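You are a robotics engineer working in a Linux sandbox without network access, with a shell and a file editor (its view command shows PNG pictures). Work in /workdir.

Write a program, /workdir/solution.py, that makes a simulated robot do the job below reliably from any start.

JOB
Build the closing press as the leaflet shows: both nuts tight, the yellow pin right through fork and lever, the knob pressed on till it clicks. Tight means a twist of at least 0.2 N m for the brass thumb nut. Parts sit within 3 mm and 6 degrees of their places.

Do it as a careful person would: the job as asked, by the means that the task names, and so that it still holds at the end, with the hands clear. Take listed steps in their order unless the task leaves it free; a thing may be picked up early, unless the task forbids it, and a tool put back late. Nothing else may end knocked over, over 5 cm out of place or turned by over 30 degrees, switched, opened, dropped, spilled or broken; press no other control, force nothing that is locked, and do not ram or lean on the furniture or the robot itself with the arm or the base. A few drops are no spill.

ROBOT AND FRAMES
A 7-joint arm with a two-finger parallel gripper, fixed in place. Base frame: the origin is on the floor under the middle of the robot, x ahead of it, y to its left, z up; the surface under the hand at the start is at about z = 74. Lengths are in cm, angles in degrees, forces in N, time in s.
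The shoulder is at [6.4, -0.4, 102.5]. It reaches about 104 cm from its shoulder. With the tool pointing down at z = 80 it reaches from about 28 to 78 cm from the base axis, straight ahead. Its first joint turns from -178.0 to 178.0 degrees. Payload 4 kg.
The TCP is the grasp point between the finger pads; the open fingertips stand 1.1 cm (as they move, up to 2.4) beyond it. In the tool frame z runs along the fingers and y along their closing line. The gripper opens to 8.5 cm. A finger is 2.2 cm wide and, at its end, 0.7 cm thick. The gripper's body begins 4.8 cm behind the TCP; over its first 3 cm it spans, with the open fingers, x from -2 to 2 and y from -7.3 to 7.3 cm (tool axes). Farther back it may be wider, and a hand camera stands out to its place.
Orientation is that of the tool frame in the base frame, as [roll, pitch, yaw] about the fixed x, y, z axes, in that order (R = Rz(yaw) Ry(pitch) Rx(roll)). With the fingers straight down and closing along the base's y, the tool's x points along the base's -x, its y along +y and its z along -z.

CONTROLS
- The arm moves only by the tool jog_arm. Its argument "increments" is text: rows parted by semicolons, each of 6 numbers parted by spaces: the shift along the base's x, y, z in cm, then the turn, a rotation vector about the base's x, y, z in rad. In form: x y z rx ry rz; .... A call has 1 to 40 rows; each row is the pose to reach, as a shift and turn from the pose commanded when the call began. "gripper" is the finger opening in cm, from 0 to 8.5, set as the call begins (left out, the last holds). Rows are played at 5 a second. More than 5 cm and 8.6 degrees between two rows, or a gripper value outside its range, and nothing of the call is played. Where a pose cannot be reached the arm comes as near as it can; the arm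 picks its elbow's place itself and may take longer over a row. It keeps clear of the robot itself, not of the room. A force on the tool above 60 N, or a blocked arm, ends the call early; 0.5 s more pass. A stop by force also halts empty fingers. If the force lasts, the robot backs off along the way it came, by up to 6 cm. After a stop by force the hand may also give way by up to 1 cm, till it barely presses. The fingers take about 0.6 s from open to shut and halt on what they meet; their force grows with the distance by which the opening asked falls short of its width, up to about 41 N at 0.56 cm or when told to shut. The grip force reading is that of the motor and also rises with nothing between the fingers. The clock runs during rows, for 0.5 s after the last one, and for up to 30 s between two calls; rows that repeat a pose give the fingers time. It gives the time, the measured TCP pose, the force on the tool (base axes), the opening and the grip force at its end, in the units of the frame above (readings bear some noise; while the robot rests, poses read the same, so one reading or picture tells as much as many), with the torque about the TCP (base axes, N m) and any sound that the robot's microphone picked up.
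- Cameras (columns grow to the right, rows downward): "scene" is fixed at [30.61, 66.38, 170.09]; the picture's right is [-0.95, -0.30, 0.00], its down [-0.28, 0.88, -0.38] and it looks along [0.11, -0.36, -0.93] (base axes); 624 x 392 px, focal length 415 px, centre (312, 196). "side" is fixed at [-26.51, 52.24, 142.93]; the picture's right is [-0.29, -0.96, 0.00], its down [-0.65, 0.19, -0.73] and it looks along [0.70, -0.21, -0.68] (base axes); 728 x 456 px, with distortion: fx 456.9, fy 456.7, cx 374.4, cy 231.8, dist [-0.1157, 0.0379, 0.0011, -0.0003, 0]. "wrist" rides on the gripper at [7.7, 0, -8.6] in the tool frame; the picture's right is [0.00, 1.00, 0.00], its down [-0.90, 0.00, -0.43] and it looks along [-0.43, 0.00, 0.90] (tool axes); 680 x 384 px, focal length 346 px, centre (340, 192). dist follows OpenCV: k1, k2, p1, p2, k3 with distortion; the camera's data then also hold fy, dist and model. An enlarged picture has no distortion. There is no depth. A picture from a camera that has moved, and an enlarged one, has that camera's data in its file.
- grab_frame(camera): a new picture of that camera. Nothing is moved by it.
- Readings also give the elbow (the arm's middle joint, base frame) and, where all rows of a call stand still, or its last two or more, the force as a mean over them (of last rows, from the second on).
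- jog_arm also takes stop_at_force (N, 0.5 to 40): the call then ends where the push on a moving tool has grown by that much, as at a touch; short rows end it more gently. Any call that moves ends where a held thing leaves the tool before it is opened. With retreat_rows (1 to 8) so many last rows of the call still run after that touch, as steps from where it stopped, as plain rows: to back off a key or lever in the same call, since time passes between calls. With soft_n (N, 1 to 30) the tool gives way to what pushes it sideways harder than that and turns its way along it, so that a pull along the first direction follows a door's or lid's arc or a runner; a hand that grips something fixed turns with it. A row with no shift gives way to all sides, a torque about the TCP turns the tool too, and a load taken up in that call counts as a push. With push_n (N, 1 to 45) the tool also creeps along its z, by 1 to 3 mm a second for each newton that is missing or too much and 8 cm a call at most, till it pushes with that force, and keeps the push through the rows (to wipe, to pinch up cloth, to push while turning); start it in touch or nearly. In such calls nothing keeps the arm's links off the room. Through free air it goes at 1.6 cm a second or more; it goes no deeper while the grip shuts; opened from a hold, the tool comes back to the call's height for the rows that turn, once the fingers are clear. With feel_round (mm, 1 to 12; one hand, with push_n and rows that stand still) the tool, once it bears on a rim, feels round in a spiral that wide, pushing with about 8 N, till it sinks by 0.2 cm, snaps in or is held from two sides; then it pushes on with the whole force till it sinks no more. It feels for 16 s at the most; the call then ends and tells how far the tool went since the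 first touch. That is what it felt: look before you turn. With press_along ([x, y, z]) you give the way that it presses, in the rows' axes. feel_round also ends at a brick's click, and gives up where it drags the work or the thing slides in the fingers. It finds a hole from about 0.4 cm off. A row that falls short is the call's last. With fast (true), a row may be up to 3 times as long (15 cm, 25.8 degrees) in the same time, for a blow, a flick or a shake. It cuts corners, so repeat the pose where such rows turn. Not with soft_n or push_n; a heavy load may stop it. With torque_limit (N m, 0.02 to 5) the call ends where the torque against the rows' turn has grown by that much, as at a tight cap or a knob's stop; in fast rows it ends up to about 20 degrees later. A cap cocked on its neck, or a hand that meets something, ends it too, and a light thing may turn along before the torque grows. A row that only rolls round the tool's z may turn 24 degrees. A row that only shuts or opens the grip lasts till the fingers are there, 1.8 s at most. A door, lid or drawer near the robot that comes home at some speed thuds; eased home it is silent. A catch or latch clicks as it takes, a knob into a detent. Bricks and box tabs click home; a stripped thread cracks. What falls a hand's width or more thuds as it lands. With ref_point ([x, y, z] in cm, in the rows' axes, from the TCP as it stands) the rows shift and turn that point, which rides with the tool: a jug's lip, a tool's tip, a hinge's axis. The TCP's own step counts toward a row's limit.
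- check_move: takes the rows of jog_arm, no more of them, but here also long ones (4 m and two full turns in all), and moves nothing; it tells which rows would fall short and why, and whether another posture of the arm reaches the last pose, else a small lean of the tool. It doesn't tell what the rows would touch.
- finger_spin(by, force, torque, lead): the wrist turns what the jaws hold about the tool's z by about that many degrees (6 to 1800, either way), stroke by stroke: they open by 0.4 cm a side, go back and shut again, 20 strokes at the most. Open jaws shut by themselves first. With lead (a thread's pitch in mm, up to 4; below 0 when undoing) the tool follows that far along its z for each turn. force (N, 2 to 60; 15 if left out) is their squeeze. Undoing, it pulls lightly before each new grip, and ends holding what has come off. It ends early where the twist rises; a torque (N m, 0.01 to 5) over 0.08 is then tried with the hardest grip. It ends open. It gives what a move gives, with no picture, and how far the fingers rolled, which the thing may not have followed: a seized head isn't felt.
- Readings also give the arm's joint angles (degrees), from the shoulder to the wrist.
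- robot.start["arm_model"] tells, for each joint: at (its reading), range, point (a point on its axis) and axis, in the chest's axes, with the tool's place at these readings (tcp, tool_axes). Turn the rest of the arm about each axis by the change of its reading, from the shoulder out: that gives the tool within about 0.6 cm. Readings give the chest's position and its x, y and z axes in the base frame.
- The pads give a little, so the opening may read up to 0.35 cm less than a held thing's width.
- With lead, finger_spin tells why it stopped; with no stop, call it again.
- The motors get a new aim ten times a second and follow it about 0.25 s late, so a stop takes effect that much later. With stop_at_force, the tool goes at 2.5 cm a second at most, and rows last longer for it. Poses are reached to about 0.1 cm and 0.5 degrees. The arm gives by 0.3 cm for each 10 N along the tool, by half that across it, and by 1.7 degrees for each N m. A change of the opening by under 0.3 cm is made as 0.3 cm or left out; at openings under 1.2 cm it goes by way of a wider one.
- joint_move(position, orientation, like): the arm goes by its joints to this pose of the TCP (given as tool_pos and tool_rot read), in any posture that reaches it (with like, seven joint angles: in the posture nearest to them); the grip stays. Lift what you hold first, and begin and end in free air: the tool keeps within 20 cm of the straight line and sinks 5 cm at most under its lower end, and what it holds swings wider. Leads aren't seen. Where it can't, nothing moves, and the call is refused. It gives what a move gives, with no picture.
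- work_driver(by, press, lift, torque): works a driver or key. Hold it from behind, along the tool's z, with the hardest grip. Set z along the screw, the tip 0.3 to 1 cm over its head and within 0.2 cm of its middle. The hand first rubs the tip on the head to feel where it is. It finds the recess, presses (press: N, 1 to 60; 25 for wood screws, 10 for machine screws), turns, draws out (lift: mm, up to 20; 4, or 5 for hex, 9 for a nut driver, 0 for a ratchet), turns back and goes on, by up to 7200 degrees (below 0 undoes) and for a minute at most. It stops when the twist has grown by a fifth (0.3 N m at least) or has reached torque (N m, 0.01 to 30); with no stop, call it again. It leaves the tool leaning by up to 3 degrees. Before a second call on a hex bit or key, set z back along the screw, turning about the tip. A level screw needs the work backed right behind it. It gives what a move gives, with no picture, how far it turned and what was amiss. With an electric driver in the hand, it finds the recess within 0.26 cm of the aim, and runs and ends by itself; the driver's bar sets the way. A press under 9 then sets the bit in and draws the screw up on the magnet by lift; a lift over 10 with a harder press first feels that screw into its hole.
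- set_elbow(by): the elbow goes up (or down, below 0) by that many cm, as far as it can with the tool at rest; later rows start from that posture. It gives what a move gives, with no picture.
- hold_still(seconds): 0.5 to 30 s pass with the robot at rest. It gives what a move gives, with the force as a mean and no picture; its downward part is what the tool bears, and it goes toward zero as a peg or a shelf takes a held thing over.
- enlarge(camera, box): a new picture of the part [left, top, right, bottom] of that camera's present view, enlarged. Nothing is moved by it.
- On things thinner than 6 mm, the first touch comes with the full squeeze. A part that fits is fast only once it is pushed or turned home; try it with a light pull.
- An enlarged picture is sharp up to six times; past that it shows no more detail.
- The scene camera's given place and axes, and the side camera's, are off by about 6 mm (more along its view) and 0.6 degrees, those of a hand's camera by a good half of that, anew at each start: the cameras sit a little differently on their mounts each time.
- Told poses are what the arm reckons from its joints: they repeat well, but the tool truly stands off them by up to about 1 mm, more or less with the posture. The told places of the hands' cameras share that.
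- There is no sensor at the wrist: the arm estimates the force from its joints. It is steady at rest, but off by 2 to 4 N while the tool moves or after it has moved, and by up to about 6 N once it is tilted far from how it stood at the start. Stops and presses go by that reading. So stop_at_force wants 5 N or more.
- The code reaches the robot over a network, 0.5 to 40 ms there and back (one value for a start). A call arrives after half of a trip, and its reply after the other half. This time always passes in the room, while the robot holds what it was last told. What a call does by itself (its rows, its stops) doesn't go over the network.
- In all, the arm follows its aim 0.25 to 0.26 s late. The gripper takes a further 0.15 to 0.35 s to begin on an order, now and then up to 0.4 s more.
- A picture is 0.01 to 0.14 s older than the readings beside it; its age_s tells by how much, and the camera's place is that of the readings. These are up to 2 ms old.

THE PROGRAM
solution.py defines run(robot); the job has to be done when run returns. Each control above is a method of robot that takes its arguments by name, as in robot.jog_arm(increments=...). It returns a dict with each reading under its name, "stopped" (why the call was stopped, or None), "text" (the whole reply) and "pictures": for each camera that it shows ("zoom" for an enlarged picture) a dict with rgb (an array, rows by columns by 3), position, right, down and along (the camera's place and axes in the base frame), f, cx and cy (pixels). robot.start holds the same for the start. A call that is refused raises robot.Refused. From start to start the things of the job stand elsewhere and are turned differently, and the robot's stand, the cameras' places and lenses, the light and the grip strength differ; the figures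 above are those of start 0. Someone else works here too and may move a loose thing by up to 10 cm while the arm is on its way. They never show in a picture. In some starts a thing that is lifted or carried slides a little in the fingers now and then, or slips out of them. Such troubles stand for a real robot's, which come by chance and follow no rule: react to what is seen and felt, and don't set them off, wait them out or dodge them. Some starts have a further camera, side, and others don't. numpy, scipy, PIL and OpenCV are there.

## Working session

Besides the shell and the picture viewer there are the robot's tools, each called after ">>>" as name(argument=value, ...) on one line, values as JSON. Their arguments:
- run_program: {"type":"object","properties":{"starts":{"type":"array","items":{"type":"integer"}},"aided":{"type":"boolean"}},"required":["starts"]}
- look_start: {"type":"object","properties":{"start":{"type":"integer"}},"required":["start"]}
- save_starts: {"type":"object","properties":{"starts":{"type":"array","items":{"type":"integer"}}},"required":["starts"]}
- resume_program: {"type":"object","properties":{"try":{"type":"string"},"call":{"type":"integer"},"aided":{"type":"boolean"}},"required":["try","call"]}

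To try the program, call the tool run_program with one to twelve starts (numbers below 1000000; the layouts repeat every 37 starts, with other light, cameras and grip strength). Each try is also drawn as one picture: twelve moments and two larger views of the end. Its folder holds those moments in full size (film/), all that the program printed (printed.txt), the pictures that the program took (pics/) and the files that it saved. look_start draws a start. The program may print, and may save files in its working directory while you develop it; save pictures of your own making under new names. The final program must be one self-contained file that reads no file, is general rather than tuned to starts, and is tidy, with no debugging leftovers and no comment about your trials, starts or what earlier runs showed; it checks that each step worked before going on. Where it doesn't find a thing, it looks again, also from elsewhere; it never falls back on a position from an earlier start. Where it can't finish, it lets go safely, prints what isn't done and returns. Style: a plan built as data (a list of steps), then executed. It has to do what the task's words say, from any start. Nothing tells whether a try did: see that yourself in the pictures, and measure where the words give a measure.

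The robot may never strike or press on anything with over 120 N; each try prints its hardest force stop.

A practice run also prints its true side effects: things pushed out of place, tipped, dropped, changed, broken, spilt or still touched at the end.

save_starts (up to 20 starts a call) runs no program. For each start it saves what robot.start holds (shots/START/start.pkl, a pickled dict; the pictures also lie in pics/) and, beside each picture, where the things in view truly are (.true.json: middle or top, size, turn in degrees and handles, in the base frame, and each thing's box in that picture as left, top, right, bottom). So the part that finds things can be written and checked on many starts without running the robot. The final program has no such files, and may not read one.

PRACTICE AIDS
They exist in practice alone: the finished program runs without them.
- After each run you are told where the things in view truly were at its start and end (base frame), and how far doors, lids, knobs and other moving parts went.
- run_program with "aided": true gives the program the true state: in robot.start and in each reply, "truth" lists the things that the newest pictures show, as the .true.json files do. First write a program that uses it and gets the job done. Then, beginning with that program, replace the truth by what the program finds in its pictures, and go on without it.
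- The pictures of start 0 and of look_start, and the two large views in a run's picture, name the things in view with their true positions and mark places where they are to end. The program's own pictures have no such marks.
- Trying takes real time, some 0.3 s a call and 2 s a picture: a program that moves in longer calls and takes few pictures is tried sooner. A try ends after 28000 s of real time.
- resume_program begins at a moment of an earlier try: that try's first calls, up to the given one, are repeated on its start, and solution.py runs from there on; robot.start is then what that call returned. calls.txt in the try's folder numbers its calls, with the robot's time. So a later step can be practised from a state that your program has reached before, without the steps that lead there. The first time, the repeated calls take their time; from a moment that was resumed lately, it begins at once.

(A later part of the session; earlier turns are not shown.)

>>> run_program(starts=[1013,1014,1015,1016,1017,1018,1019,1020,1021,1022,1023,1024], aided=false)

```text
start 1013: the program ran to its end; ended at 1393 s after 589 calls; force stops 0; side effects: none; picture: runs/040_start1013/film.png
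truly, at the start (base frame, cm): brass die middle [58.0, 31.7, 75.1], turned -131.0 degrees; ram bar middle [35.0, 69.7, 74.7], turned 125.0 degrees; black punch middle [55.7, 51.7, 75.9], turned 30.0 degrees; blue bridge middle [42.8, 26.6, 76.5], turned -87.0 degrees; push rod middle [31.0, 46.9, 75.9], turned 159.0 degrees; steel lever middle [27.1, 44.5, 75.4], turned 43.0 degrees; yellow pivot pin middle [52.4, 42.2, 74.6], turned -140.0 degrees; return spring middle [30.5, 51.6, 76.2], turned 93.0 degrees; red spacer middle [19.8, 44.5, 75.0], turned 100.0 degrees; return spring middle [12.9, 48.6, 76.2], turned 99.0 degrees; red spacer middle [31.8, 58.2, 75.0], turned -55.0 degrees; black ball knob middle [32.9, 32.7, 75.3], turned 72.0 degrees; brass thumb nut middle [23.4, 60.8, 74.7], turned 156.0 degrees; brass thumb nut middle [49.0, 53.9, 74.7], turned -155.0 degrees
truly, at the end (base frame, cm): brass die middle [42.7, 50.6, 75.9], turned -46.0 degrees; ram bar middle [42.7, 50.6, 80.8], turned 135.0 degrees; black punch middle [42.8, 50.6, 80.6], turned 77.0 degrees; blue bridge middle [43.9, 51.8, 86.1], turned -45.0 degrees; push rod middle [42.7, 50.6, 84.4], turned 128.0 degrees; steel lever middle [41.8, 49.7, 87.7], turned -45.0 degrees; yellow pivot pin middle [46.0, 52.9, 87.4], turned -45.0 degrees; return spring middle [38.8, 54.5, 77.8], turned 82.0 degrees; red spacer middle [46.6, 46.6, 82.5], turned 71.0 degrees; return spring middle [46.6, 46.7, 77.8], turned 68.0 degrees; red spacer middle [38.9, 54.5, 82.5], turned -26.0 degrees; black ball knob middle [37.8, 45.8, 88.9], turned 73.0 degrees; brass thumb nut middle [38.9, 54.5, 85.7], turned 88.0 degrees; brass thumb nut middle [46.7, 46.7, 85.7], turned -174.0 degrees; pin rack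 middle [57.6, 40.0, 75.1], turned -45.0 degrees; leaflet middle [61.3, 69.0, 87.3], turned -48.0 degrees

start 1014: the program ran to its end; ended at 1995 s after 821 calls; force stops 0; side effects: none; picture: runs/040_start1014/film.png
truly, at the start (base frame, cm): brass die middle [28.9, 34.6, 75.1], turned 119.0 degrees; ram bar middle [19.7, 52.1, 74.7], turned -45.0 degrees; black punch middle [40.3, 51.7, 75.9], turned 10.0 degrees; blue bridge middle [34.7, 21.9, 76.5], turned 158.0 degrees; push rod middle [59.3, 37.6, 75.9], turned 120.0 degrees; steel lever middle [9.3, 46.2, 75.4], turned -73.0 degrees; yellow pivot pin middle [46.8, 48.3, 74.6], turned -18.0 degrees; return spring middle [18.2, 60.5, 76.2], turned -151.0 degrees; red spacer middle [24.0, 39.4, 75.0], turned 142.0 degrees; return spring middle [41.2, 45.7, 76.2], turned -173.0 degrees; red spacer middle [20.4, 25.9, 75.0], turned -97.0 degrees; black ball knob middle [19.0, 42.9, 75.3], turned -128.0 degrees; brass thumb nut middle [27.9, 66.9, 74.7], turned -20.0 degrees; brass thumb nut middle [27.0, 54.5, 74.7], turned 13.0 degrees; grey outlet spout middle [10.4, 66.7, 78.3], turned -45.0 degrees; yellow funnel middle [14.3, 72.3, 77.8], turned -45.0 degrees
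truly, at the end (base frame, cm): brass die middle [35.7, 43.5, 75.9], turned 135.0 degrees; ram bar middle [35.7, 43.5, 80.8], turned -45.0 degrees; black punch middle [35.7, 43.5, 80.6], turned -9.0 degrees; blue bridge middle [36.9, 44.7, 86.1], turned -45.0 degrees; push rod middle [35.7, 43.6, 84.4], turned 126.0 degrees; steel lever middle [34.6, 42.8, 87.7], turned -48.0 degrees; yellow pivot pin middle [39.0, 45.8, 87.4], turned -45.0 degrees; return spring middle [39.5, 39.6, 77.8], turned 109.0 degrees; red spacer middle [31.8, 47.4, 82.5], turned 127.0 degrees; return spring middle [31.8, 47.4, 77.8], turned -147.0 degrees; red spacer middle [39.6, 39.6, 82.5], turned -90.0 degrees; black ball knob middle [33.0, 36.7, 75.3], turned -165.0 degrees; brass thumb nut middle [31.8, 47.4, 85.7], turned -83.0 degrees; brass thumb nut middle [39.6, 39.6, 85.7], turned -57.0 degrees; pin rack middle [50.5, 32.9, 75.1], turned -45.0 degrees; leaflet middle [50.5, 67.3, 87.3], turned -53.0 degrees
Stopped: the knob does not go into its place. Not done: knob onto the lever

start 1015: the program ran to its end; ended at 1503 s after 649 calls; force stops 0; side effects: none; picture: runs/040_start1015/film.png
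truly, at the start (base frame, cm): brass die middle [43.8, 33.3, 75.1], turned -53.0 degrees; ram bar middle [59.7, 23.8, 74.7], turned -114.0 degrees; black punch middle [63.1, -1.8, 75.9], turned -58.0 degrees; blue bridge middle [51.0, -7.0, 76.5], turned 60.0 degrees; push rod middle [79.0, 21.2, 75.9], turned 18.0 degrees; steel lever middle [49.8, 21.7, 75.4], turned 162.0 degrees; yellow pivot pin middle [72.8, 2.4, 74.6], turned 117.0 degrees; return spring middle [77.3, 40.1, 76.2], turned 169.0 degrees; red spacer middle [69.4, 22.4, 75.0], turned 125.0 degrees; return spring middle [80.5, 28.2, 76.2], turned -170.0 degrees; red spacer middle [49.6, 34.3, 75.0], turned -170.0 degrees; black ball knob middle [56.3, 12.6, 75.3], turned -58.0 degrees; brass thumb nut middle [68.2, 36.2, 74.7], turned -16.0 degrees; brass thumb nut middle [76.5, 11.8, 74.7], turned -39.0 degrees; red catch cup middle [53.5, 45.0, 76.4], turned -90.0 degrees; white thumb nut middle [48.5, 53.0, 74.7], turned -90.0 degrees
truly, at the end (base frame, cm): brass die middle [66.0, 10.5, 75.9], turned -90.0 degrees; ram bar middle [66.0, 10.5, 80.8], turned -90.0 degrees; black punch middle [66.1, 10.5, 80.6], turned -87.0 degrees; blue bridge middle [67.8, 10.5, 86.1], turned -90.0 degrees; push rod middle [66.0, 10.5, 84.4], turned -70.0 degrees; steel lever middle [64.8, 10.5, 87.7], turned -90.0 degrees; yellow pivot pin middle [70.0, 9.8, 87.4], turned -91.0 degrees; return spring middle [66.0, 16.0, 77.8], turned 98.0 degrees; red spacer middle [66.0, 16.0, 82.5], turned 110.0 degrees; return spring middle [66.0, 5.0, 77.8], turned 169.0 degrees; red spacer middle [66.0, 5.0, 82.5], turned 145.0 degrees; black ball knob middle [59.2, 10.6, 89.0], turned 3.0 degrees; brass thumb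 nut middle [66.0, 16.0, 85.7], turned 19.0 degrees; brass thumb nut middle [66.0, 5.0, 85.7], turned -3.0 degrees; pin rack middle [69.0, -7.5, 75.1], turned -90.0 degrees

start 1016: the program ran to its end; ended at 1607 s after 655 calls; force stops 0; side effects: none; picture: runs/040_start1016/film.png
truly, at the start (base frame, cm): brass die middle [49.0, 44.6, 75.1], turned 70.0 degrees; ram bar middle [31.4, 37.9, 74.7], turned 135.0 degrees; black punch middle [52.1, 23.9, 75.9], turned -154.0 degrees; blue bridge middle [34.3, 20.8, 76.5], turned 47.0 degrees; push rod middle [46.1, 18.0, 75.9], turned 112.0 degrees; steel lever middle [14.3, 38.0, 75.4], turned 55.0 degrees; yellow pivot pin middle [40.2, 35.5, 75.5], turned -27.0 degrees; return spring middle [29.6, 63.8, 76.2], turned -128.0 degrees; red spacer middle [35.2, 58.2, 75.0], turned -43.0 degrees; return spring middle [43.5, 46.4, 76.2], turned -24.0 degrees; red spacer middle [22.3, 60.9, 75.0], turned -53.0 degrees; black ball knob middle [24.4, 36.3, 75.3], turned 149.0 degrees; brass thumb nut middle [22.1, 50.1, 74.7], turned -94.0 degrees; brass thumb nut middle [30.7, 54.3, 74.7], turned -44.0 degrees; red catch cup middle [2.5, 59.0, 76.4], turned -45.0 degrees; grey outlet spout middle [10.4, 66.7, 78.3], turned -45.0 degrees
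truly, at the end (base frame, cm): brass die middle [35.7, 43.5, 75.9], turned 135.0 degrees; ram bar middle [35.7, 43.5, 80.8], turned 135.0 degrees; black punch middle [35.7, 43.5, 80.6], turned -146.0 degrees; blue bridge middle [36.9, 44.7, 86.1], turned -45.0 degrees; push rod middle [35.7, 43.5, 84.4], turned 124.0 degrees; steel lever middle [34.7, 42.7, 87.7], turned -47.0 degrees; yellow pivot pin middle [39.1, 45.8, 87.4], turned -45.0 degrees; return spring middle [31.8, 47.4, 77.8], turned -146.0 degrees; red spacer middle [39.6, 39.6, 82.5], turned -59.0 degrees; return spring middle [39.6, 39.6, 77.8], turned -74.0 degrees; red spacer middle [31.9, 47.4, 82.5], turned -68.0 degrees; black ball knob middle [30.7, 38.8, 89.0], turned 118.0 degrees; brass thumb nut middle [31.8, 47.4, 85.7], turned -178.0 degrees; brass thumb nut middle [39.6, 39.6, 85.7], turned 5.0 degrees; pin rack middle [50.6, 32.9, 75.1], turned -45.0 degrees; leaflet middle [54.4, 62.1, 87.3], turned -46.0 degrees

start 1017: the program ran to its end; ended at 1337 s after 533 calls; force stops 0; side effects: none; picture: runs/040_start1017/film.png
truly, at the start (base frame, cm): brass die middle [32.2, 61.1, 75.1], turned 112.0 degrees; ram bar middle [6.9, 55.2, 74.7], turned -40.0 degrees; black punch middle [40.2, 42.3, 75.9], turned 131.0 degrees; blue bridge middle [27.6, 22.9, 76.5], turned 99.0 degrees; push rod middle [35.8, 36.1, 75.9], turned 144.0 degrees; steel lever middle [5.4, 48.8, 75.4], turned -143.0 degrees; yellow pivot pin middle [51.9, 41.8, 74.9], turned 9.0 degrees; return spring middle [5.9, 40.5, 76.2], turned 130.0 degrees; red spacer middle [29.8, 80.9, 75.0], turned 17.0 degrees; return spring middle [25.3, 44.9, 76.2], turned -24.0 degrees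; red spacer middle [0.0, 47.3, 75.0], turned -70.0 degrees; black ball knob middle [13.3, 35.6, 75.3], turned 168.0 degrees; brass thumb nut middle [12.0, 63.4, 74.7], turned -46.0 degrees; brass thumb nut middle [19.4, 48.7, 74.7], turned -15.0 degrees; pin rack middle [47.2, 37.1, 75.1], turned -29.0 degrees
truly, at the end (base frame, cm): brass die middle [28.6, 50.6, 75.9], turned 135.0 degrees; ram bar middle [28.6, 50.6, 80.8], turned -45.0 degrees; black punch middle [28.6, 50.6, 80.6], turned 116.0 degrees; blue bridge middle [29.9, 51.7, 86.1], turned -45.0 degrees; push rod middle [28.7, 50.6, 84.4], turned 143.0 degrees; steel lever middle [27.8, 49.7, 87.7], turned -45.0 degrees; yellow pivot pin middle [32.0, 52.8, 87.4], turned -45.0 degrees; return spring middle [24.8, 54.4, 77.8], turned 108.0 degrees; red spacer middle [24.8, 54.5, 82.5], turned 106.0 degrees; return spring middle [32.5, 46.7, 77.8], turned -11.0 degrees; red spacer middle [32.5, 46.6, 82.5], turned -100.0 degrees; black ball knob middle [23.8, 45.7, 88.9], turned 139.0 degrees; brass thumb nut middle [24.7, 54.4, 85.7], turned -104.0 degrees; brass thumb nut middle [32.5, 46.7, 85.7], turned -172.0 degrees; pin rack middle [47.2, 37.1, 75.1], turned -29.0 degrees; leaflet middle [52.4, 66.1, 87.3], turned -47.0 degrees

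start 1018: the program ran to its end; ended at 1524 s after 612 calls; force stops 0; side effects: none; picture: runs/040_start1018/film.png
truly, at the start (base frame, cm): brass die middle [22.5, 22.9, 75.1], turned -42.0 degrees; ram bar middle [18.1, 47.4, 74.7], turned -46.0 degrees; black punch middle [40.4, 47.3, 75.9], turned -87.0 degrees; blue bridge middle [38.7, 16.3, 76.5], turned -126.0 degrees; push rod middle [46.3, 47.1, 75.9], turned -29.0 degrees; steel lever middle [13.0, 40.2, 75.4], turned 93.0 degrees; yellow pivot pin middle [56.7, 21.7, 74.6], turned 98.0 degrees; return spring middle [45.0, 42.2, 76.2], turned 15.0 degrees; red spacer middle [38.4, 29.9, 75.0], turned -72.0 degrees; return spring middle [32.3, 31.9, 76.2], turned -125.0 degrees; red spacer middle [30.2, 53.2, 75.0], turned -8.0 degrees; black ball knob middle [24.2, 38.8, 75.3], turned 56.0 degrees; brass thumb nut middle [25.5, 55.8, 74.7], turned 43.0 degrees; brass thumb nut middle [35.1, 56.2, 74.7], turned -34.0 degrees; grey outlet spout middle [13.9, 63.2, 78.3], turned -45.0 degrees; red catch cup middle [6.0, 55.5, 76.4], turned -45.0 degrees
truly, at the end (base frame, cm): brass die middle [39.2, 40.0, 75.9], turned 135.0 degrees; ram bar middle [39.2, 39.9, 80.8], turned -45.0 degrees; black punch middle [39.2, 40.0, 80.6], turned -120.0 degrees; blue bridge middle [40.5, 41.2, 86.1], turned -46.0 degrees; push rod middle [39.3, 40.0, 84.4], turned 62.0 degrees; steel lever middle [38.4, 39.0, 87.7], turned -44.0 degrees; yellow pivot pin middle [42.6, 42.2, 87.4], turned -46.0 degrees; return spring middle [35.3, 43.8, 77.8], turned -31.0 degrees; red spacer middle [43.1, 36.0, 82.5], turned -42.0 degrees; return spring middle [43.1, 36.1, 77.8], turned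 -116.0 degrees; red spacer middle [35.3, 43.9, 82.5], turned -24.0 degrees; black ball knob middle [34.6, 34.9, 89.0], turned 45.0 degrees; brass thumb nut middle [35.3, 43.9, 85.7], turned -29.0 degrees; brass thumb nut middle [43.1, 36.1, 85.7], turned -85.0 degrees; pin rack middle [54.1, 29.4, 75.1], turned -45.0 degrees; leaflet middle [58.9, 59.6, 87.3], turned -46.0 degrees

start 1019: the program ran to its end; ended at 1683 s after 680 calls; force stops 0; side effects: none; picture: runs/040_start1019/film.png
truly, at the start (base frame, cm): brass die middle [36.1, 36.9, 75.1], turned 167.0 degrees; ram bar middle [24.0, 53.7, 74.7], turned -45.0 degrees; black punch middle [31.6, 43.3, 75.9], turned -174.0 degrees; blue bridge middle [44.7, 28.5, 76.5], turned -169.0 degrees; push rod middle [28.4, 31.6, 75.9], turned -175.0 degrees; steel lever middle [17.2, 52.5, 75.4], turned 38.0 degrees; yellow pivot pin middle [56.3, 55.2, 74.6], turned -54.0 degrees; return spring middle [39.3, 64.2, 76.2], turned -24.0 degrees; red spacer middle [12.7, 46.7, 75.0], turned 159.0 degrees; return spring middle [37.7, 47.7, 76.2], turned 23.0 degrees; red spacer middle [37.6, 82.8, 75.0], turned -139.0 degrees; black ball knob middle [23.7, 40.1, 75.3], turned -108.0 degrees; brass thumb nut middle [30.0, 69.6, 74.7], turned -24.0 degrees; brass thumb nut middle [30.0, 58.9, 74.7], turned 5.0 degrees; pin rack middle [57.6, 40.0, 75.1], turned -45.0 degrees
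truly, at the end (base frame, cm): brass die middle [42.8, 50.6, 75.9], turned -45.0 degrees; ram bar middle [42.8, 50.6, 80.8], turned -45.0 degrees; black punch middle [42.8, 50.5, 80.6], turned -124.0 degrees; blue bridge middle [44.0, 51.8, 86.1], turned -45.0 degrees; push rod middle [42.8, 50.6, 84.4], turned 170.0 degrees; steel lever middle [41.9, 49.6, 87.7], turned -44.0 degrees; yellow pivot pin middle [46.1, 52.8, 87.4], turned -45.0 degrees; return spring middle [38.8, 54.5, 77.8], turned -10.0 degrees; red spacer middle [38.9, 54.5, 82.5], turned 128.0 degrees; return spring middle [46.6, 46.7, 77.8], turned 17.0 degrees; red spacer middle [46.6, 46.6, 82.5], turned -153.0 degrees; black ball knob middle [38.1, 45.6, 89.0], turned -123.0 degrees; brass thumb nut middle [46.7, 46.7, 85.7], turned -95.0 degrees; brass thumb nut middle [38.9, 54.5, 85.7], turned -136.0 degrees; pin rack middle [57.6, 40.0, 75.1], turned -45.0 degrees

start 1020: the program ran to its end; ended at 1548 s after 608 calls; force stops 0; side effects: none; picture: runs/040_start1020/film.png
truly, at the start (base frame, cm): brass die middle [32.1, 64.4, 75.1], turned 141.0 degrees; ram bar middle [-1.0, 51.5, 74.7], turned -52.0 degrees; black punch middle [46.0, 31.8, 75.9], turned -177.0 degrees; blue bridge middle [33.0, 29.5, 76.5], turned 151.0 degrees; push rod middle [39.2, 51.1, 75.9], turned -157.0 degrees; steel lever middle [14.4, 43.6, 75.4], turned 55.0 degrees; yellow pivot pin middle [52.5, 39.8, 74.6], turned 5.0 degrees; return spring middle [28.4, 41.4, 76.2], turned 127.0 degrees; red spacer middle [15.1, 34.9, 75.0], turned -138.0 degrees; return spring middle [15.1, 58.3, 76.2], turned 124.0 degrees; red spacer middle [31.9, 57.6, 75.0], turned 37.0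 degrees; black ball knob middle [19.7, 26.6, 75.3], turned 148.0 degrees; brass thumb nut middle [18.7, 52.3, 74.7], turned -58.0 degrees; brass thumb nut middle [12.1, 61.9, 74.7], turned -40.0 degrees; pin rack middle [43.5, 40.0, 75.1], turned -45.0 degrees
truly, at the end (base frame, cm): brass die middle [28.7, 50.6, 75.9], turned -45.0 degrees; ram bar middle [28.6, 50.6, 80.8], turned -45.0 degrees; black punch middle [28.6, 50.6, 80.6], turned 17.0 degrees; blue bridge middle [29.9, 51.8, 86.1], turned -45.0 degrees; push rod middle [28.6, 50.6, 84.4], turned -142.0 degrees; steel lever middle [27.8, 49.6, 87.7], turned -45.0 degrees; yellow pivot pin middle [31.9, 52.9, 87.4], turned -45.0 degrees; return spring middle [24.8, 54.5, 77.8], turned 102.0 degrees; red spacer middle [24.7, 54.4, 82.5], turned -139.0 degrees; return spring middle [32.5, 46.7, 77.8], turned 112.0 degrees; red spacer middle [32.5, 46.7, 82.5], turned 35.0 degrees; black ball knob middle [23.8, 45.7, 89.0], turned 133.0 degrees; brass thumb nut middle [32.5, 46.7, 85.7], turned 147.0 degrees; brass thumb nut middle [24.7, 54.5, 85.7], turned -97.0 degrees; pin rack middle [43.5, 40.0, 75.1], turned -45.0 degrees; leaflet middle [49.6, 68.6, 87.3], turned -52.0 degrees

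start 1021: the program ran to its end; ended at 1346 s after 578 calls; force stops 0; side effects: none; picture: runs/040_start1021/film.png
truly, at the start (base frame, cm): brass die middle [38.4, 25.4, 75.1], turned -132.0 degrees; ram bar middle [30.1, 47.6, 74.7], turned -47.0 degrees; black punch middle [55.8, 49.9, 75.9], turned 39.0 degrees; blue bridge middle [47.5, 32.3, 76.5], turned 158.0 degrees; push rod middle [48.2, 60.3, 75.9], turned 108.0 degrees; steel lever middle [24.4, 39.5, 75.4], turned -39.0 degrees; yellow pivot pin middle [74.2, 36.3, 74.6], turned 27.0 degrees; return spring middle [49.2, 51.9, 76.2], turned -180.0 degrees; red spacer middle [60.1, 42.1, 75.0], turned 39.0 degrees; return spring middle [40.1, 42.4, 76.2], turned -124.0 degrees; red spacer middle [25.1, 57.4, 75.0], turned 27.0 degrees; black ball knob middle [32.6, 30.1, 75.3], turned 60.0 degrees; brass thumb nut middle [36.8, 50.6, 74.7], turned 166.0 degrees; brass thumb nut middle [33.3, 63.2, 74.7], turned -18.0 degrees
truly, at the end (base frame, cm): brass die middle [49.9, 43.5, 75.9], turned 135.0 degrees; ram bar middle [49.8, 43.5, 80.8], turned 135.0 degrees; black punch middle [49.9, 43.5, 80.6], turned 36.0 degrees; blue bridge middle [51.1, 44.7, 86.1], turned -46.0 degrees; push rod middle [49.8, 43.6, 84.4], turned 78.0 degrees; steel lever middle [49.0, 42.6, 87.7], turned -45.0 degrees; yellow pivot pin middle [53.2, 45.8, 87.4], turned -46.0 degrees; return spring middle [53.7, 39.6, 77.8], turned 135.0 degrees; red spacer middle [53.7, 39.6, 82.5], turned 38.0 degrees; return spring middle [45.9, 47.4, 77.8], turned -163.0 degrees; red spacer middle [45.9, 47.4, 82.5], turned -49.0 degrees; black ball knob middle [45.0, 38.7, 89.0], turned 61.0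 degrees; brass thumb nut middle [45.9, 47.4, 85.7], turned 147.0 degrees; brass thumb nut middle [53.7, 39.6, 85.7], turned 40.0 degrees; pin rack middle [64.7, 32.9, 75.1], turned -45.0 degrees

start 1022: the program ran to its end; ended at 1271 s after 526 calls; force stops 0; side effects: none; picture: runs/040_start1022/film.png
truly, at the start (base frame, cm): brass die middle [36.2, 36.6, 75.1], turned 28.0 degrees; ram bar middle [24.0, 46.7, 74.7], turned -45.0 degrees; black punch middle [48.7, 50.2, 75.9], turned 124.0 degrees; blue bridge middle [41.4, 23.6, 76.5], turned 38.0 degrees; push rod middle [32.3, 40.2, 75.9], turned -153.0 degrees; steel lever middle [24.2, 38.4, 75.4], turned -130.0 degrees; yellow pivot pin middle [53.4, 37.1, 74.6], turned -77.0 degrees; return spring middle [18.1, 57.1, 76.2], turned 11.0 degrees; red spacer middle [38.1, 67.4, 75.0], turned 73.0 degrees; return spring middle [45.9, 54.7, 76.2], turned 81.0 degrees; red spacer middle [30.9, 60.6, 75.0], turned 112.0 degrees; black ball knob middle [24.2, 31.1, 75.3], turned 129.0 degrees; brass thumb nut middle [34.5, 55.0, 74.7], turned 59.0 degrees; brass thumb nut middle [30.9, 47.4, 74.7], turned -137.0 degrees; pin rack middle [57.6, 32.9, 75.1], turned -45.0 degrees; leaflet middle [64.7, 58.1, 87.3], turned -52.0 degrees
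truly, at the end (base frame, cm): brass die middle [42.7, 43.5, 75.9], turned 135.0 degrees; ram bar middle [42.8, 43.5, 80.8], turned -45.0 degrees; black punch middle [42.8, 43.6, 80.6], turned 124.0 degrees; blue bridge middle [44.0, 44.8, 86.1], turned -45.0 degrees; push rod middle [42.7, 43.6, 84.4], turned -124.0 degrees; steel lever middle [41.8, 42.7, 87.7], turned -47.0 degrees; yellow pivot pin middle [46.1, 45.8, 87.4], turned -46.0 degrees; return spring middle [38.9, 47.4, 77.8], turned -11.0 degrees; red spacer middle [38.9, 47.4, 82.5], turned 57.0 degrees; return spring middle [46.6, 39.6, 77.8], turned 69.0 degrees; red spacer middle [46.6, 39.6, 82.5], turned 81.0 degrees; black ball knob middle [37.7, 38.9, 89.0], turned 116.0 degrees; brass thumb nut middle [46.7, 39.6, 85.7], turned -27.0 degrees; brass thumb nut middle [38.9, 47.4, 85.7], turned -162.0 degrees; pin rack middle [57.6, 32.9, 75.1], turned -45.0 degrees; leaflet middle [64.7, 58.1, 87.3], turned -52.0 degrees

start 1023: the program ran to its end; ended at 1416 s after 584 calls; force stops 0; side effects: none; picture: runs/040_start1023/film.png
truly, at the start (base frame, cm): brass die middle [47.5, -2.4, 75.1], turned -131.0 degrees; ram bar middle [40.5, -17.6, 74.7], turned -133.0 degrees; black punch middle [50.4, -41.9, 75.9], turned 132.0 degrees; blue bridge middle [15.8, -30.7, 76.5], turned 101.0 degrees; push rod middle [59.7, -26.3, 75.9], turned -178.0 degrees; steel lever middle [37.3, -9.4, 75.4], turned 106.0 degrees; yellow pivot pin middle [51.2, -36.7, 74.6], turned 6.0 degrees; return spring middle [42.2, -39.3, 76.2], turned -111.0 degrees; red spacer middle [56.4, -17.4, 75.0], turned -176.0 degrees; return spring middle [34.1, -30.2, 76.2], turned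 -160.0 degrees; red spacer middle [22.9, -39.7, 75.0], turned -176.0 degrees; black ball knob middle [27.6, -27.6, 75.3], turned 175.0 degrees; brass thumb nut middle [44.2, 3.0, 74.7], turned 19.0 degrees; brass thumb nut middle [47.1, -24.0, 74.8], turned -83.0 degrees; pin rack middle [29.4, -47.0, 75.1], turned -135.0 degrees
truly, at the end (base frame, cm): brass die middle [40.0, -32.2, 75.9], turned -135.0 degrees; ram bar middle [40.0, -32.2, 80.8], turned -135.0 degrees; black punch middle [40.0, -32.2, 80.6], turned 86.0 degrees; blue bridge middle [41.2, -33.4, 86.1], turned -135.0 degrees; push rod middle [40.0, -32.2, 84.4], turned 167.0 degrees; steel lever middle [39.0, -31.3, 87.7], turned -134.0 degrees; yellow pivot pin middle [42.2, -35.5, 87.4], turned -135.0 degrees; return spring middle [43.9, -28.3, 77.8], turned -83.0 degrees; red spacer middle [43.8, -28.2, 82.5], turned 154.0 degrees; return spring middle [36.0, -36.0, 77.8], turned -154.0 degrees; red spacer middle [36.1, -36.0, 82.5], turned -161.0 degrees; black ball knob middle [35.0, -27.4, 88.9], turned -80.0 degrees; brass thumb nut middle [43.8, -28.3, 85.7], turned -61.0 degrees; brass thumb nut middle [36.1, -36.1, 85.7], turned 161.0 degrees; pin rack middle [29.4, -47.0, 75.1], turned -135.0 degrees; leaflet middle [63.7, -48.7, 87.3], turned -131.0 degrees

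start 1024: the program ran to its end; ended at 1446 s after 615 calls; force stops 0; side effects: none; picture: runs/040_start1024/film.png
truly, at the start (base frame, cm): brass die middle [53.9, 20.6, 75.1], turned -61.0 degrees; ram bar middle [10.3, 50.7, 74.7], turned -142.0 degrees; black punch middle [29.3, 49.6, 75.9], turned -49.0 degrees; blue bridge middle [38.8, 16.1, 76.5], turned -102.0 degrees; push rod middle [31.1, 30.3, 75.9], turned 2.0 degrees; steel lever middle [20.7, 36.0, 75.4], turned 1.0 degrees; yellow pivot pin middle [63.9, 35.3, 74.6], turned 137.0 degrees; return spring middle [33.7, 61.4, 76.2], turned 40.0 degrees; red spacer middle [8.9, 39.5, 75.0], turned 33.0 degrees; return spring middle [44.6, 49.6, 76.2], turned -156.0 degrees; red spacer middle [48.2, 44.8, 75.0], turned 8.0 degrees; black ball knob middle [25.2, 22.2, 75.3], turned 24.0 degrees; brass thumb nut middle [24.2, 54.8, 74.7], turned 142.0 degrees; brass thumb nut middle [39.7, 53.0, 74.7], turned -108.0 degrees; pin rack middle [54.1, 29.4, 75.1], turned -45.0 degrees
truly, at the end (base frame, cm): brass die middle [39.2, 40.0, 75.9], turned 135.0 degrees; ram bar middle [39.2, 40.0, 80.8], turned -45.0 degrees; black punch middle [39.3, 40.0, 80.6], turned -96.0 degrees; blue bridge middle [40.4, 41.2, 86.1], turned -45.0 degrees; push rod middle [39.2, 40.0, 84.4], turned 2.0 degrees; steel lever middle [38.3, 39.1, 87.7], turned -44.0 degrees; yellow pivot pin middle [42.5, 42.3, 87.4], turned -45.0 degrees; return spring middle [43.1, 36.1, 77.8], turned 21.0 degrees; red spacer middle [43.1, 36.1, 82.5], turned -12.0 degrees; return spring middle [35.4, 43.9, 77.8], turned -145.0 degrees; red spacer middle [35.3, 43.9, 82.5], turned 9.0 degrees; black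 ball knob middle [34.4, 35.1, 89.0], turned 24.0 degrees; brass thumb nut middle [43.1, 36.1, 85.7], turned 77.0 degrees; brass thumb nut middle [35.3, 43.9, 85.7], turned -142.0 degrees; pin rack middle [54.1, 29.4, 75.1], turned -45.0 degrees; leaflet middle [58.5, 59.3, 87.3], turned -44.0 degrees
```

```bash
cd /workdir && md5sum solution.py /tmp/solution_040.py && ls runs | tail -20 && ls runs/040_start1014 && cat runs/040_start1014/printed.txt && tail -60 runs/040_start1014/calls.txt | cut -c1-260
```

```text
8a6c21485b36d5e35b399a825e0c72b6  solution.py
8a6c21485b36d5e35b399a825e0c72b6  /tmp/solution_040.py
039_start59
039_start62
039_start63
039_start64
039_start65
039_start66
039_start71
039_start72
040_start1013
040_start1014
040_start1015
040_start1016
040_start1017
040_start1018
040_start1019
040_start1020
040_start1021
040_start1022
040_start1023
040_start1024
calls.txt
film
film.png
pics
printed.txt
solution.py
Stopped: the knob does not go into its place. Not done: knob onto the lever
762 1852.6 s jog_arm
763 1857.2 s jog_arm
764 1858.3 s jog_arm
765 1862.2 s jog_arm
766 1863.4 s set_elbow
767 1863.4 s enlarge
768 1866.3 s jog_arm
769 1866.3 s enlarge
770 1869.2 s jog_arm
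771 1869.3 s enlarge
772 1880.3 s jog_arm
773 1880.4 s enlarge
774 1881.5 s jog_arm
775 1885.2 s jog_arm
776 1885.2 s enlarge
777 1888.2 s jog_arm
778 1888.2 s enlarge
779 1891.1 s jog_arm
780 1891.1 s enlarge
781 1901.9 s jog_arm
782 1901.9 s enlarge
783 1903.0 s jog_arm
784 1906.8 s jog_arm
785 1906.8 s enlarge
786 1909.7 s jog_arm
787 1909.7 s enlarge
788 1912.7 s jog_arm
789 1912.7 s enlarge
790 1924.4 s jog_arm
791 1924.4 s enlarge
792 1925.6 s jog_arm
793 1929.3 s jog_arm
794 1929.3 s enlarge
795 1932.2 s jog_arm
796 1932.2 s enlarge
797 1935.2 s jog_arm
798 1935.2 s enlarge
799 1945.8 s jog_arm
800 1945.8 s enlarge
801 1946.9 s jog_arm
802 1950.7 s jog_arm
803 1950.7 s enlarge
804 1953.6 s jog_arm
805 1953.6 s enlarge
806 1956.5 s jog_arm
807 1956.6 s enlarge
808 1967.4 s jog_arm
809 1967.4 s enlarge
810 1968.5 s jog_arm
811 1972.3 s jog_arm
812 1972.3 s enlarge
813 1975.2 s jog_arm
814 1975.2 s enlarge
815 1978.2 s jog_arm
816 1978.2 s enlarge
817 1989.2 s jog_arm
818 1989.3 s enlarge
819 1990.4 s jog_arm
820 1991.5 s jog_arm
821 1995.3 s jog_arm
```

```bash
cd /workdir && for d in runs/040_start*; do echo "$d: calls $(wc -l < $d/calls.txt) left=$(grep -ci 'left the' $d/calls.txt) thud=$(grep -ci thud $d/calls.txt) printed: $(cat $d/printed.txt | tr '\n' ' ' | cut -c1-200)"; done
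```

```text
runs/040_start1013: calls 589 left=0 thud=0 printed: 
runs/040_start1014: calls 821 left=0 thud=0 printed: Stopped: the knob does not go into its place. Not done: knob onto the lever 
runs/040_start1015: calls 649 left=0 thud=0 printed: 
runs/040_start1016: calls 655 left=0 thud=0 printed: 
runs/040_start1017: calls 533 left=0 thud=0 printed: 
runs/040_start1018: calls 612 left=0 thud=0 printed: 
runs/040_start1019: calls 680 left=0 thud=0 printed: 
runs/040_start1020: calls 608 left=0 thud=0 printed: 
runs/040_start1021: calls 578 left=0 thud=0 printed: 
runs/040_start1022: calls 526 left=0 thud=0 printed: 
runs/040_start1023: calls 584 left=0 thud=0 printed: 
runs/040_start1024: calls 615 left=0 thud=0 printed: 
```

View /workdir/runs/040_start1014/film.png

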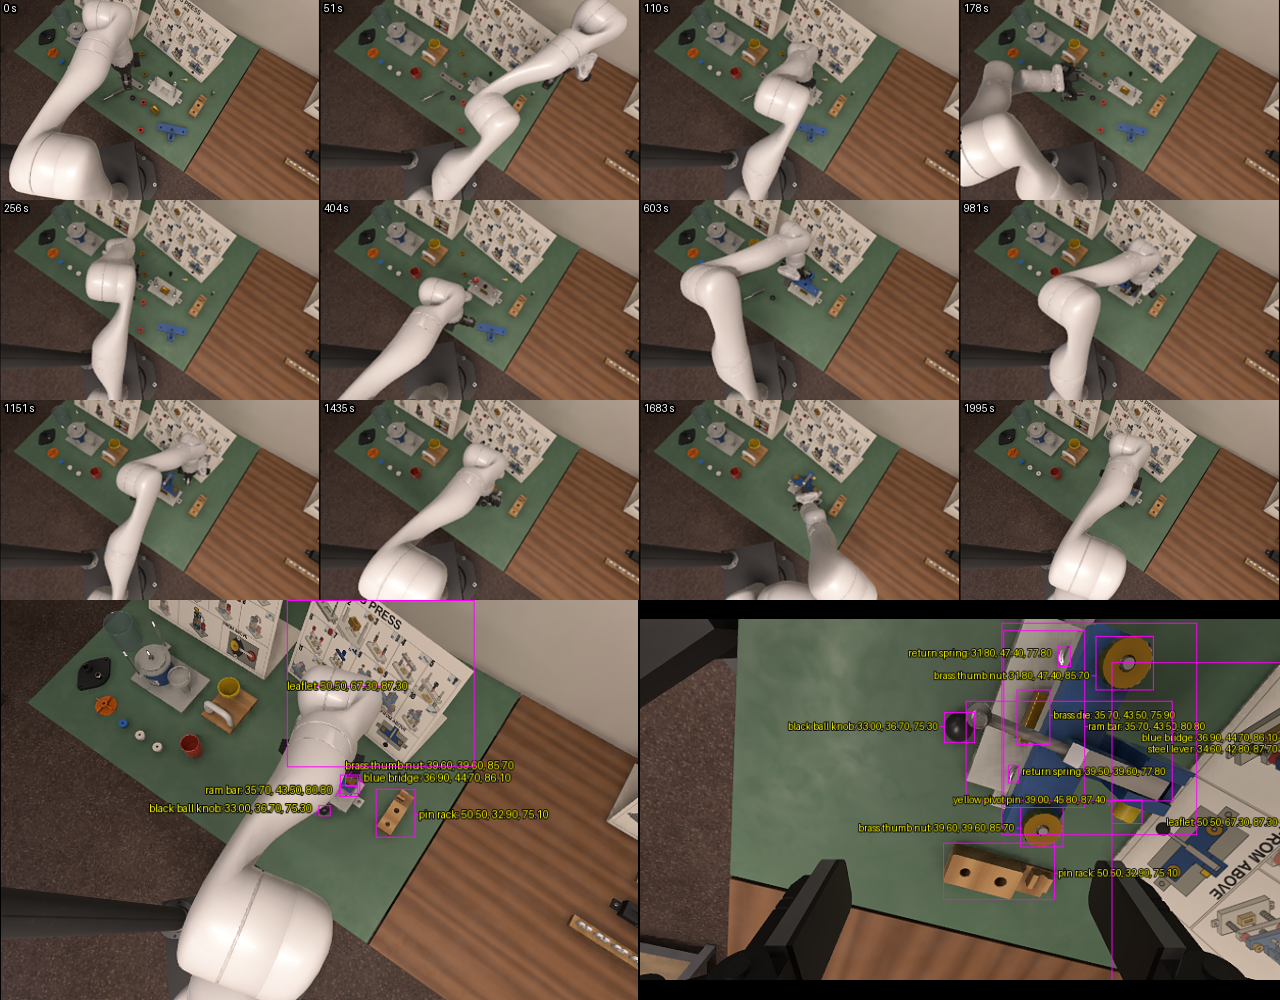

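```bash
cd /workdir && ls runs/040_start1014/pics | grep -c png; ls runs/040_start1014/pics | grep png | tail -90 | tr '\n' ' '; echo; sed -n 560,700p runs/040_start1014/calls.txt | tr '\n' ';'
```

```text
260
589_zoom.png 591_zoom.png 593_zoom.png 595_zoom.png 598_zoom.png 600_zoom.png 609_zoom.png 611_zoom.png 613_zoom.png 615_zoom.png 623_zoom.png 625_zoom.png 627_zoom.png 629_zoom.png 637_zoom.png 640_zoom.png 642_zoom.png 644_zoom.png 652_zoom.png 654_zoom.png 656_zoom.png 658_zoom.png 667_zoom.png 669_zoom.png 671_zoom.png 674_zoom.png 682_zoom.png 684_zoom.png 686_zoom.png 688_zoom.png 696_zoom.png 698_zoom.png 700_zoom.png 702_zoom.png 711_zoom.png 713_zoom.png 715_zoom.png 717_zoom.png 725_zoom.png 727_zoom.png 729_zoom.png 731_zoom.png 740_zoom.png 742_zoom.png 744_zoom.png 747_zoom.png 755_zoom.png 757_zoom.png 759_zoom.png 761_zoom.png 769_zoom.png 771_zoom.png 773_zoom.png 775_zoom.png 783_zoom.png 785_zoom.png 787_zoom.png 790_zoom.png 798_zoom.png 800_zoom.png 802_zoom.png 804_zoom.png 813_zoom.png 815_zoom.png 817_zoom.png 819_zoom.png 827_zoom.png 829_zoom.png 831_zoom.png 834_zoom.png 837_zoom.png 839_zoom.png 841_zoom.png 843_zoom.png 846_zoom.png 848_zoom.png 850_zoom.png 852_zoom.png 855_zoom.png 857_zoom.png 859_zoom.png 861_zoom.png 864_zoom.png 866_zoom.png 868_zoom.png 870_zoom.png 873_zoom.png 875_zoom.png 877_zoom.png 880_zoom.png 
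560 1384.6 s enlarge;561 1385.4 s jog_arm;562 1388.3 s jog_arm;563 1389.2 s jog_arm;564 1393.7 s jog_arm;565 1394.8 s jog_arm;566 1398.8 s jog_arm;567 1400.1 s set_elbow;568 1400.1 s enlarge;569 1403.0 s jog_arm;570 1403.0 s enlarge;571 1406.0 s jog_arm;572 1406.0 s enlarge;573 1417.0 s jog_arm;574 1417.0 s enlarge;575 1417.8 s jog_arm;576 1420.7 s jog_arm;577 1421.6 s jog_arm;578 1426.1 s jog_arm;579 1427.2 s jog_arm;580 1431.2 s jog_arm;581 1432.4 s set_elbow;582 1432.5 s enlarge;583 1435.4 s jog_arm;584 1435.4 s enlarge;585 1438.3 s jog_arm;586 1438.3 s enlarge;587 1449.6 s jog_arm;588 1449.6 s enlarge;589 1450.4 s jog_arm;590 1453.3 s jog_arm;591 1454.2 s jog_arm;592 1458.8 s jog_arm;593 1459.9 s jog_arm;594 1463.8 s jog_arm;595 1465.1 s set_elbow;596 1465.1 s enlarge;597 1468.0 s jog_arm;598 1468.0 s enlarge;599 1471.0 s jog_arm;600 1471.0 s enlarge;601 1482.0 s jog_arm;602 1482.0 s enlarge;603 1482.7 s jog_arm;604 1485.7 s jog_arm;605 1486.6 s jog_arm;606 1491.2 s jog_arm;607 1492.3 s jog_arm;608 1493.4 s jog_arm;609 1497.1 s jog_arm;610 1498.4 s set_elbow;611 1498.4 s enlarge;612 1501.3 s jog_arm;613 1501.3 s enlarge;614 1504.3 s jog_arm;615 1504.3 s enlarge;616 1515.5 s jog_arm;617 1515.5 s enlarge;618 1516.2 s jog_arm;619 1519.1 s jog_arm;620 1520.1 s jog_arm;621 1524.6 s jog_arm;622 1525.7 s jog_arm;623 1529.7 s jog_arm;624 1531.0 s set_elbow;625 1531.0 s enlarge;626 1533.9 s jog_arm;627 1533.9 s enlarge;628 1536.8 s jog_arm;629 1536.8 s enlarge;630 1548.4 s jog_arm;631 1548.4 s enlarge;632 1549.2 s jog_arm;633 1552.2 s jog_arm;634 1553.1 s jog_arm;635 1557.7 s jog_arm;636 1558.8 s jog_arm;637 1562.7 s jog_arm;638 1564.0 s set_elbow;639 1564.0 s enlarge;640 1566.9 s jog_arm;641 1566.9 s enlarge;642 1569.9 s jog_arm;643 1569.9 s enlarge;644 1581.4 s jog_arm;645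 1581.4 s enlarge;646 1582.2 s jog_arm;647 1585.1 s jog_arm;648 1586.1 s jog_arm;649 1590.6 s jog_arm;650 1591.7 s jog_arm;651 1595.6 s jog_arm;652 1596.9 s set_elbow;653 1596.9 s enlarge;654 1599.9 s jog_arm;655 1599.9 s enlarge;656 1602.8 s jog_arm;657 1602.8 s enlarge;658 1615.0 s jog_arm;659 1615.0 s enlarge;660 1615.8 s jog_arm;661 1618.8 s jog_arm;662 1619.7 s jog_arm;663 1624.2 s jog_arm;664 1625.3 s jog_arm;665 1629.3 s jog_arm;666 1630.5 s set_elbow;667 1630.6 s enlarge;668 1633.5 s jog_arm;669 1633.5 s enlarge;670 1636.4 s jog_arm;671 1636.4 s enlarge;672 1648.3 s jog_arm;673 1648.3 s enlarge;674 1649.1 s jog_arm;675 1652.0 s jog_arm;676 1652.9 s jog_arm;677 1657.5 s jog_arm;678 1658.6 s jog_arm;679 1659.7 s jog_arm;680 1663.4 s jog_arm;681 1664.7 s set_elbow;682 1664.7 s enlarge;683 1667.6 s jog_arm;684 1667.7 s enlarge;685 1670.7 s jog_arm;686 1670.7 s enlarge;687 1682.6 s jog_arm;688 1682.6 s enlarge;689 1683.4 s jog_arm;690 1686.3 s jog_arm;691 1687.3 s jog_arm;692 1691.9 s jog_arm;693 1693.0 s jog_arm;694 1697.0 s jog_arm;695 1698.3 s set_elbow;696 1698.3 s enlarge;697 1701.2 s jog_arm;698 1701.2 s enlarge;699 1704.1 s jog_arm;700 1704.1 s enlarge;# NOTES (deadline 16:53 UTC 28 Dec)
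```

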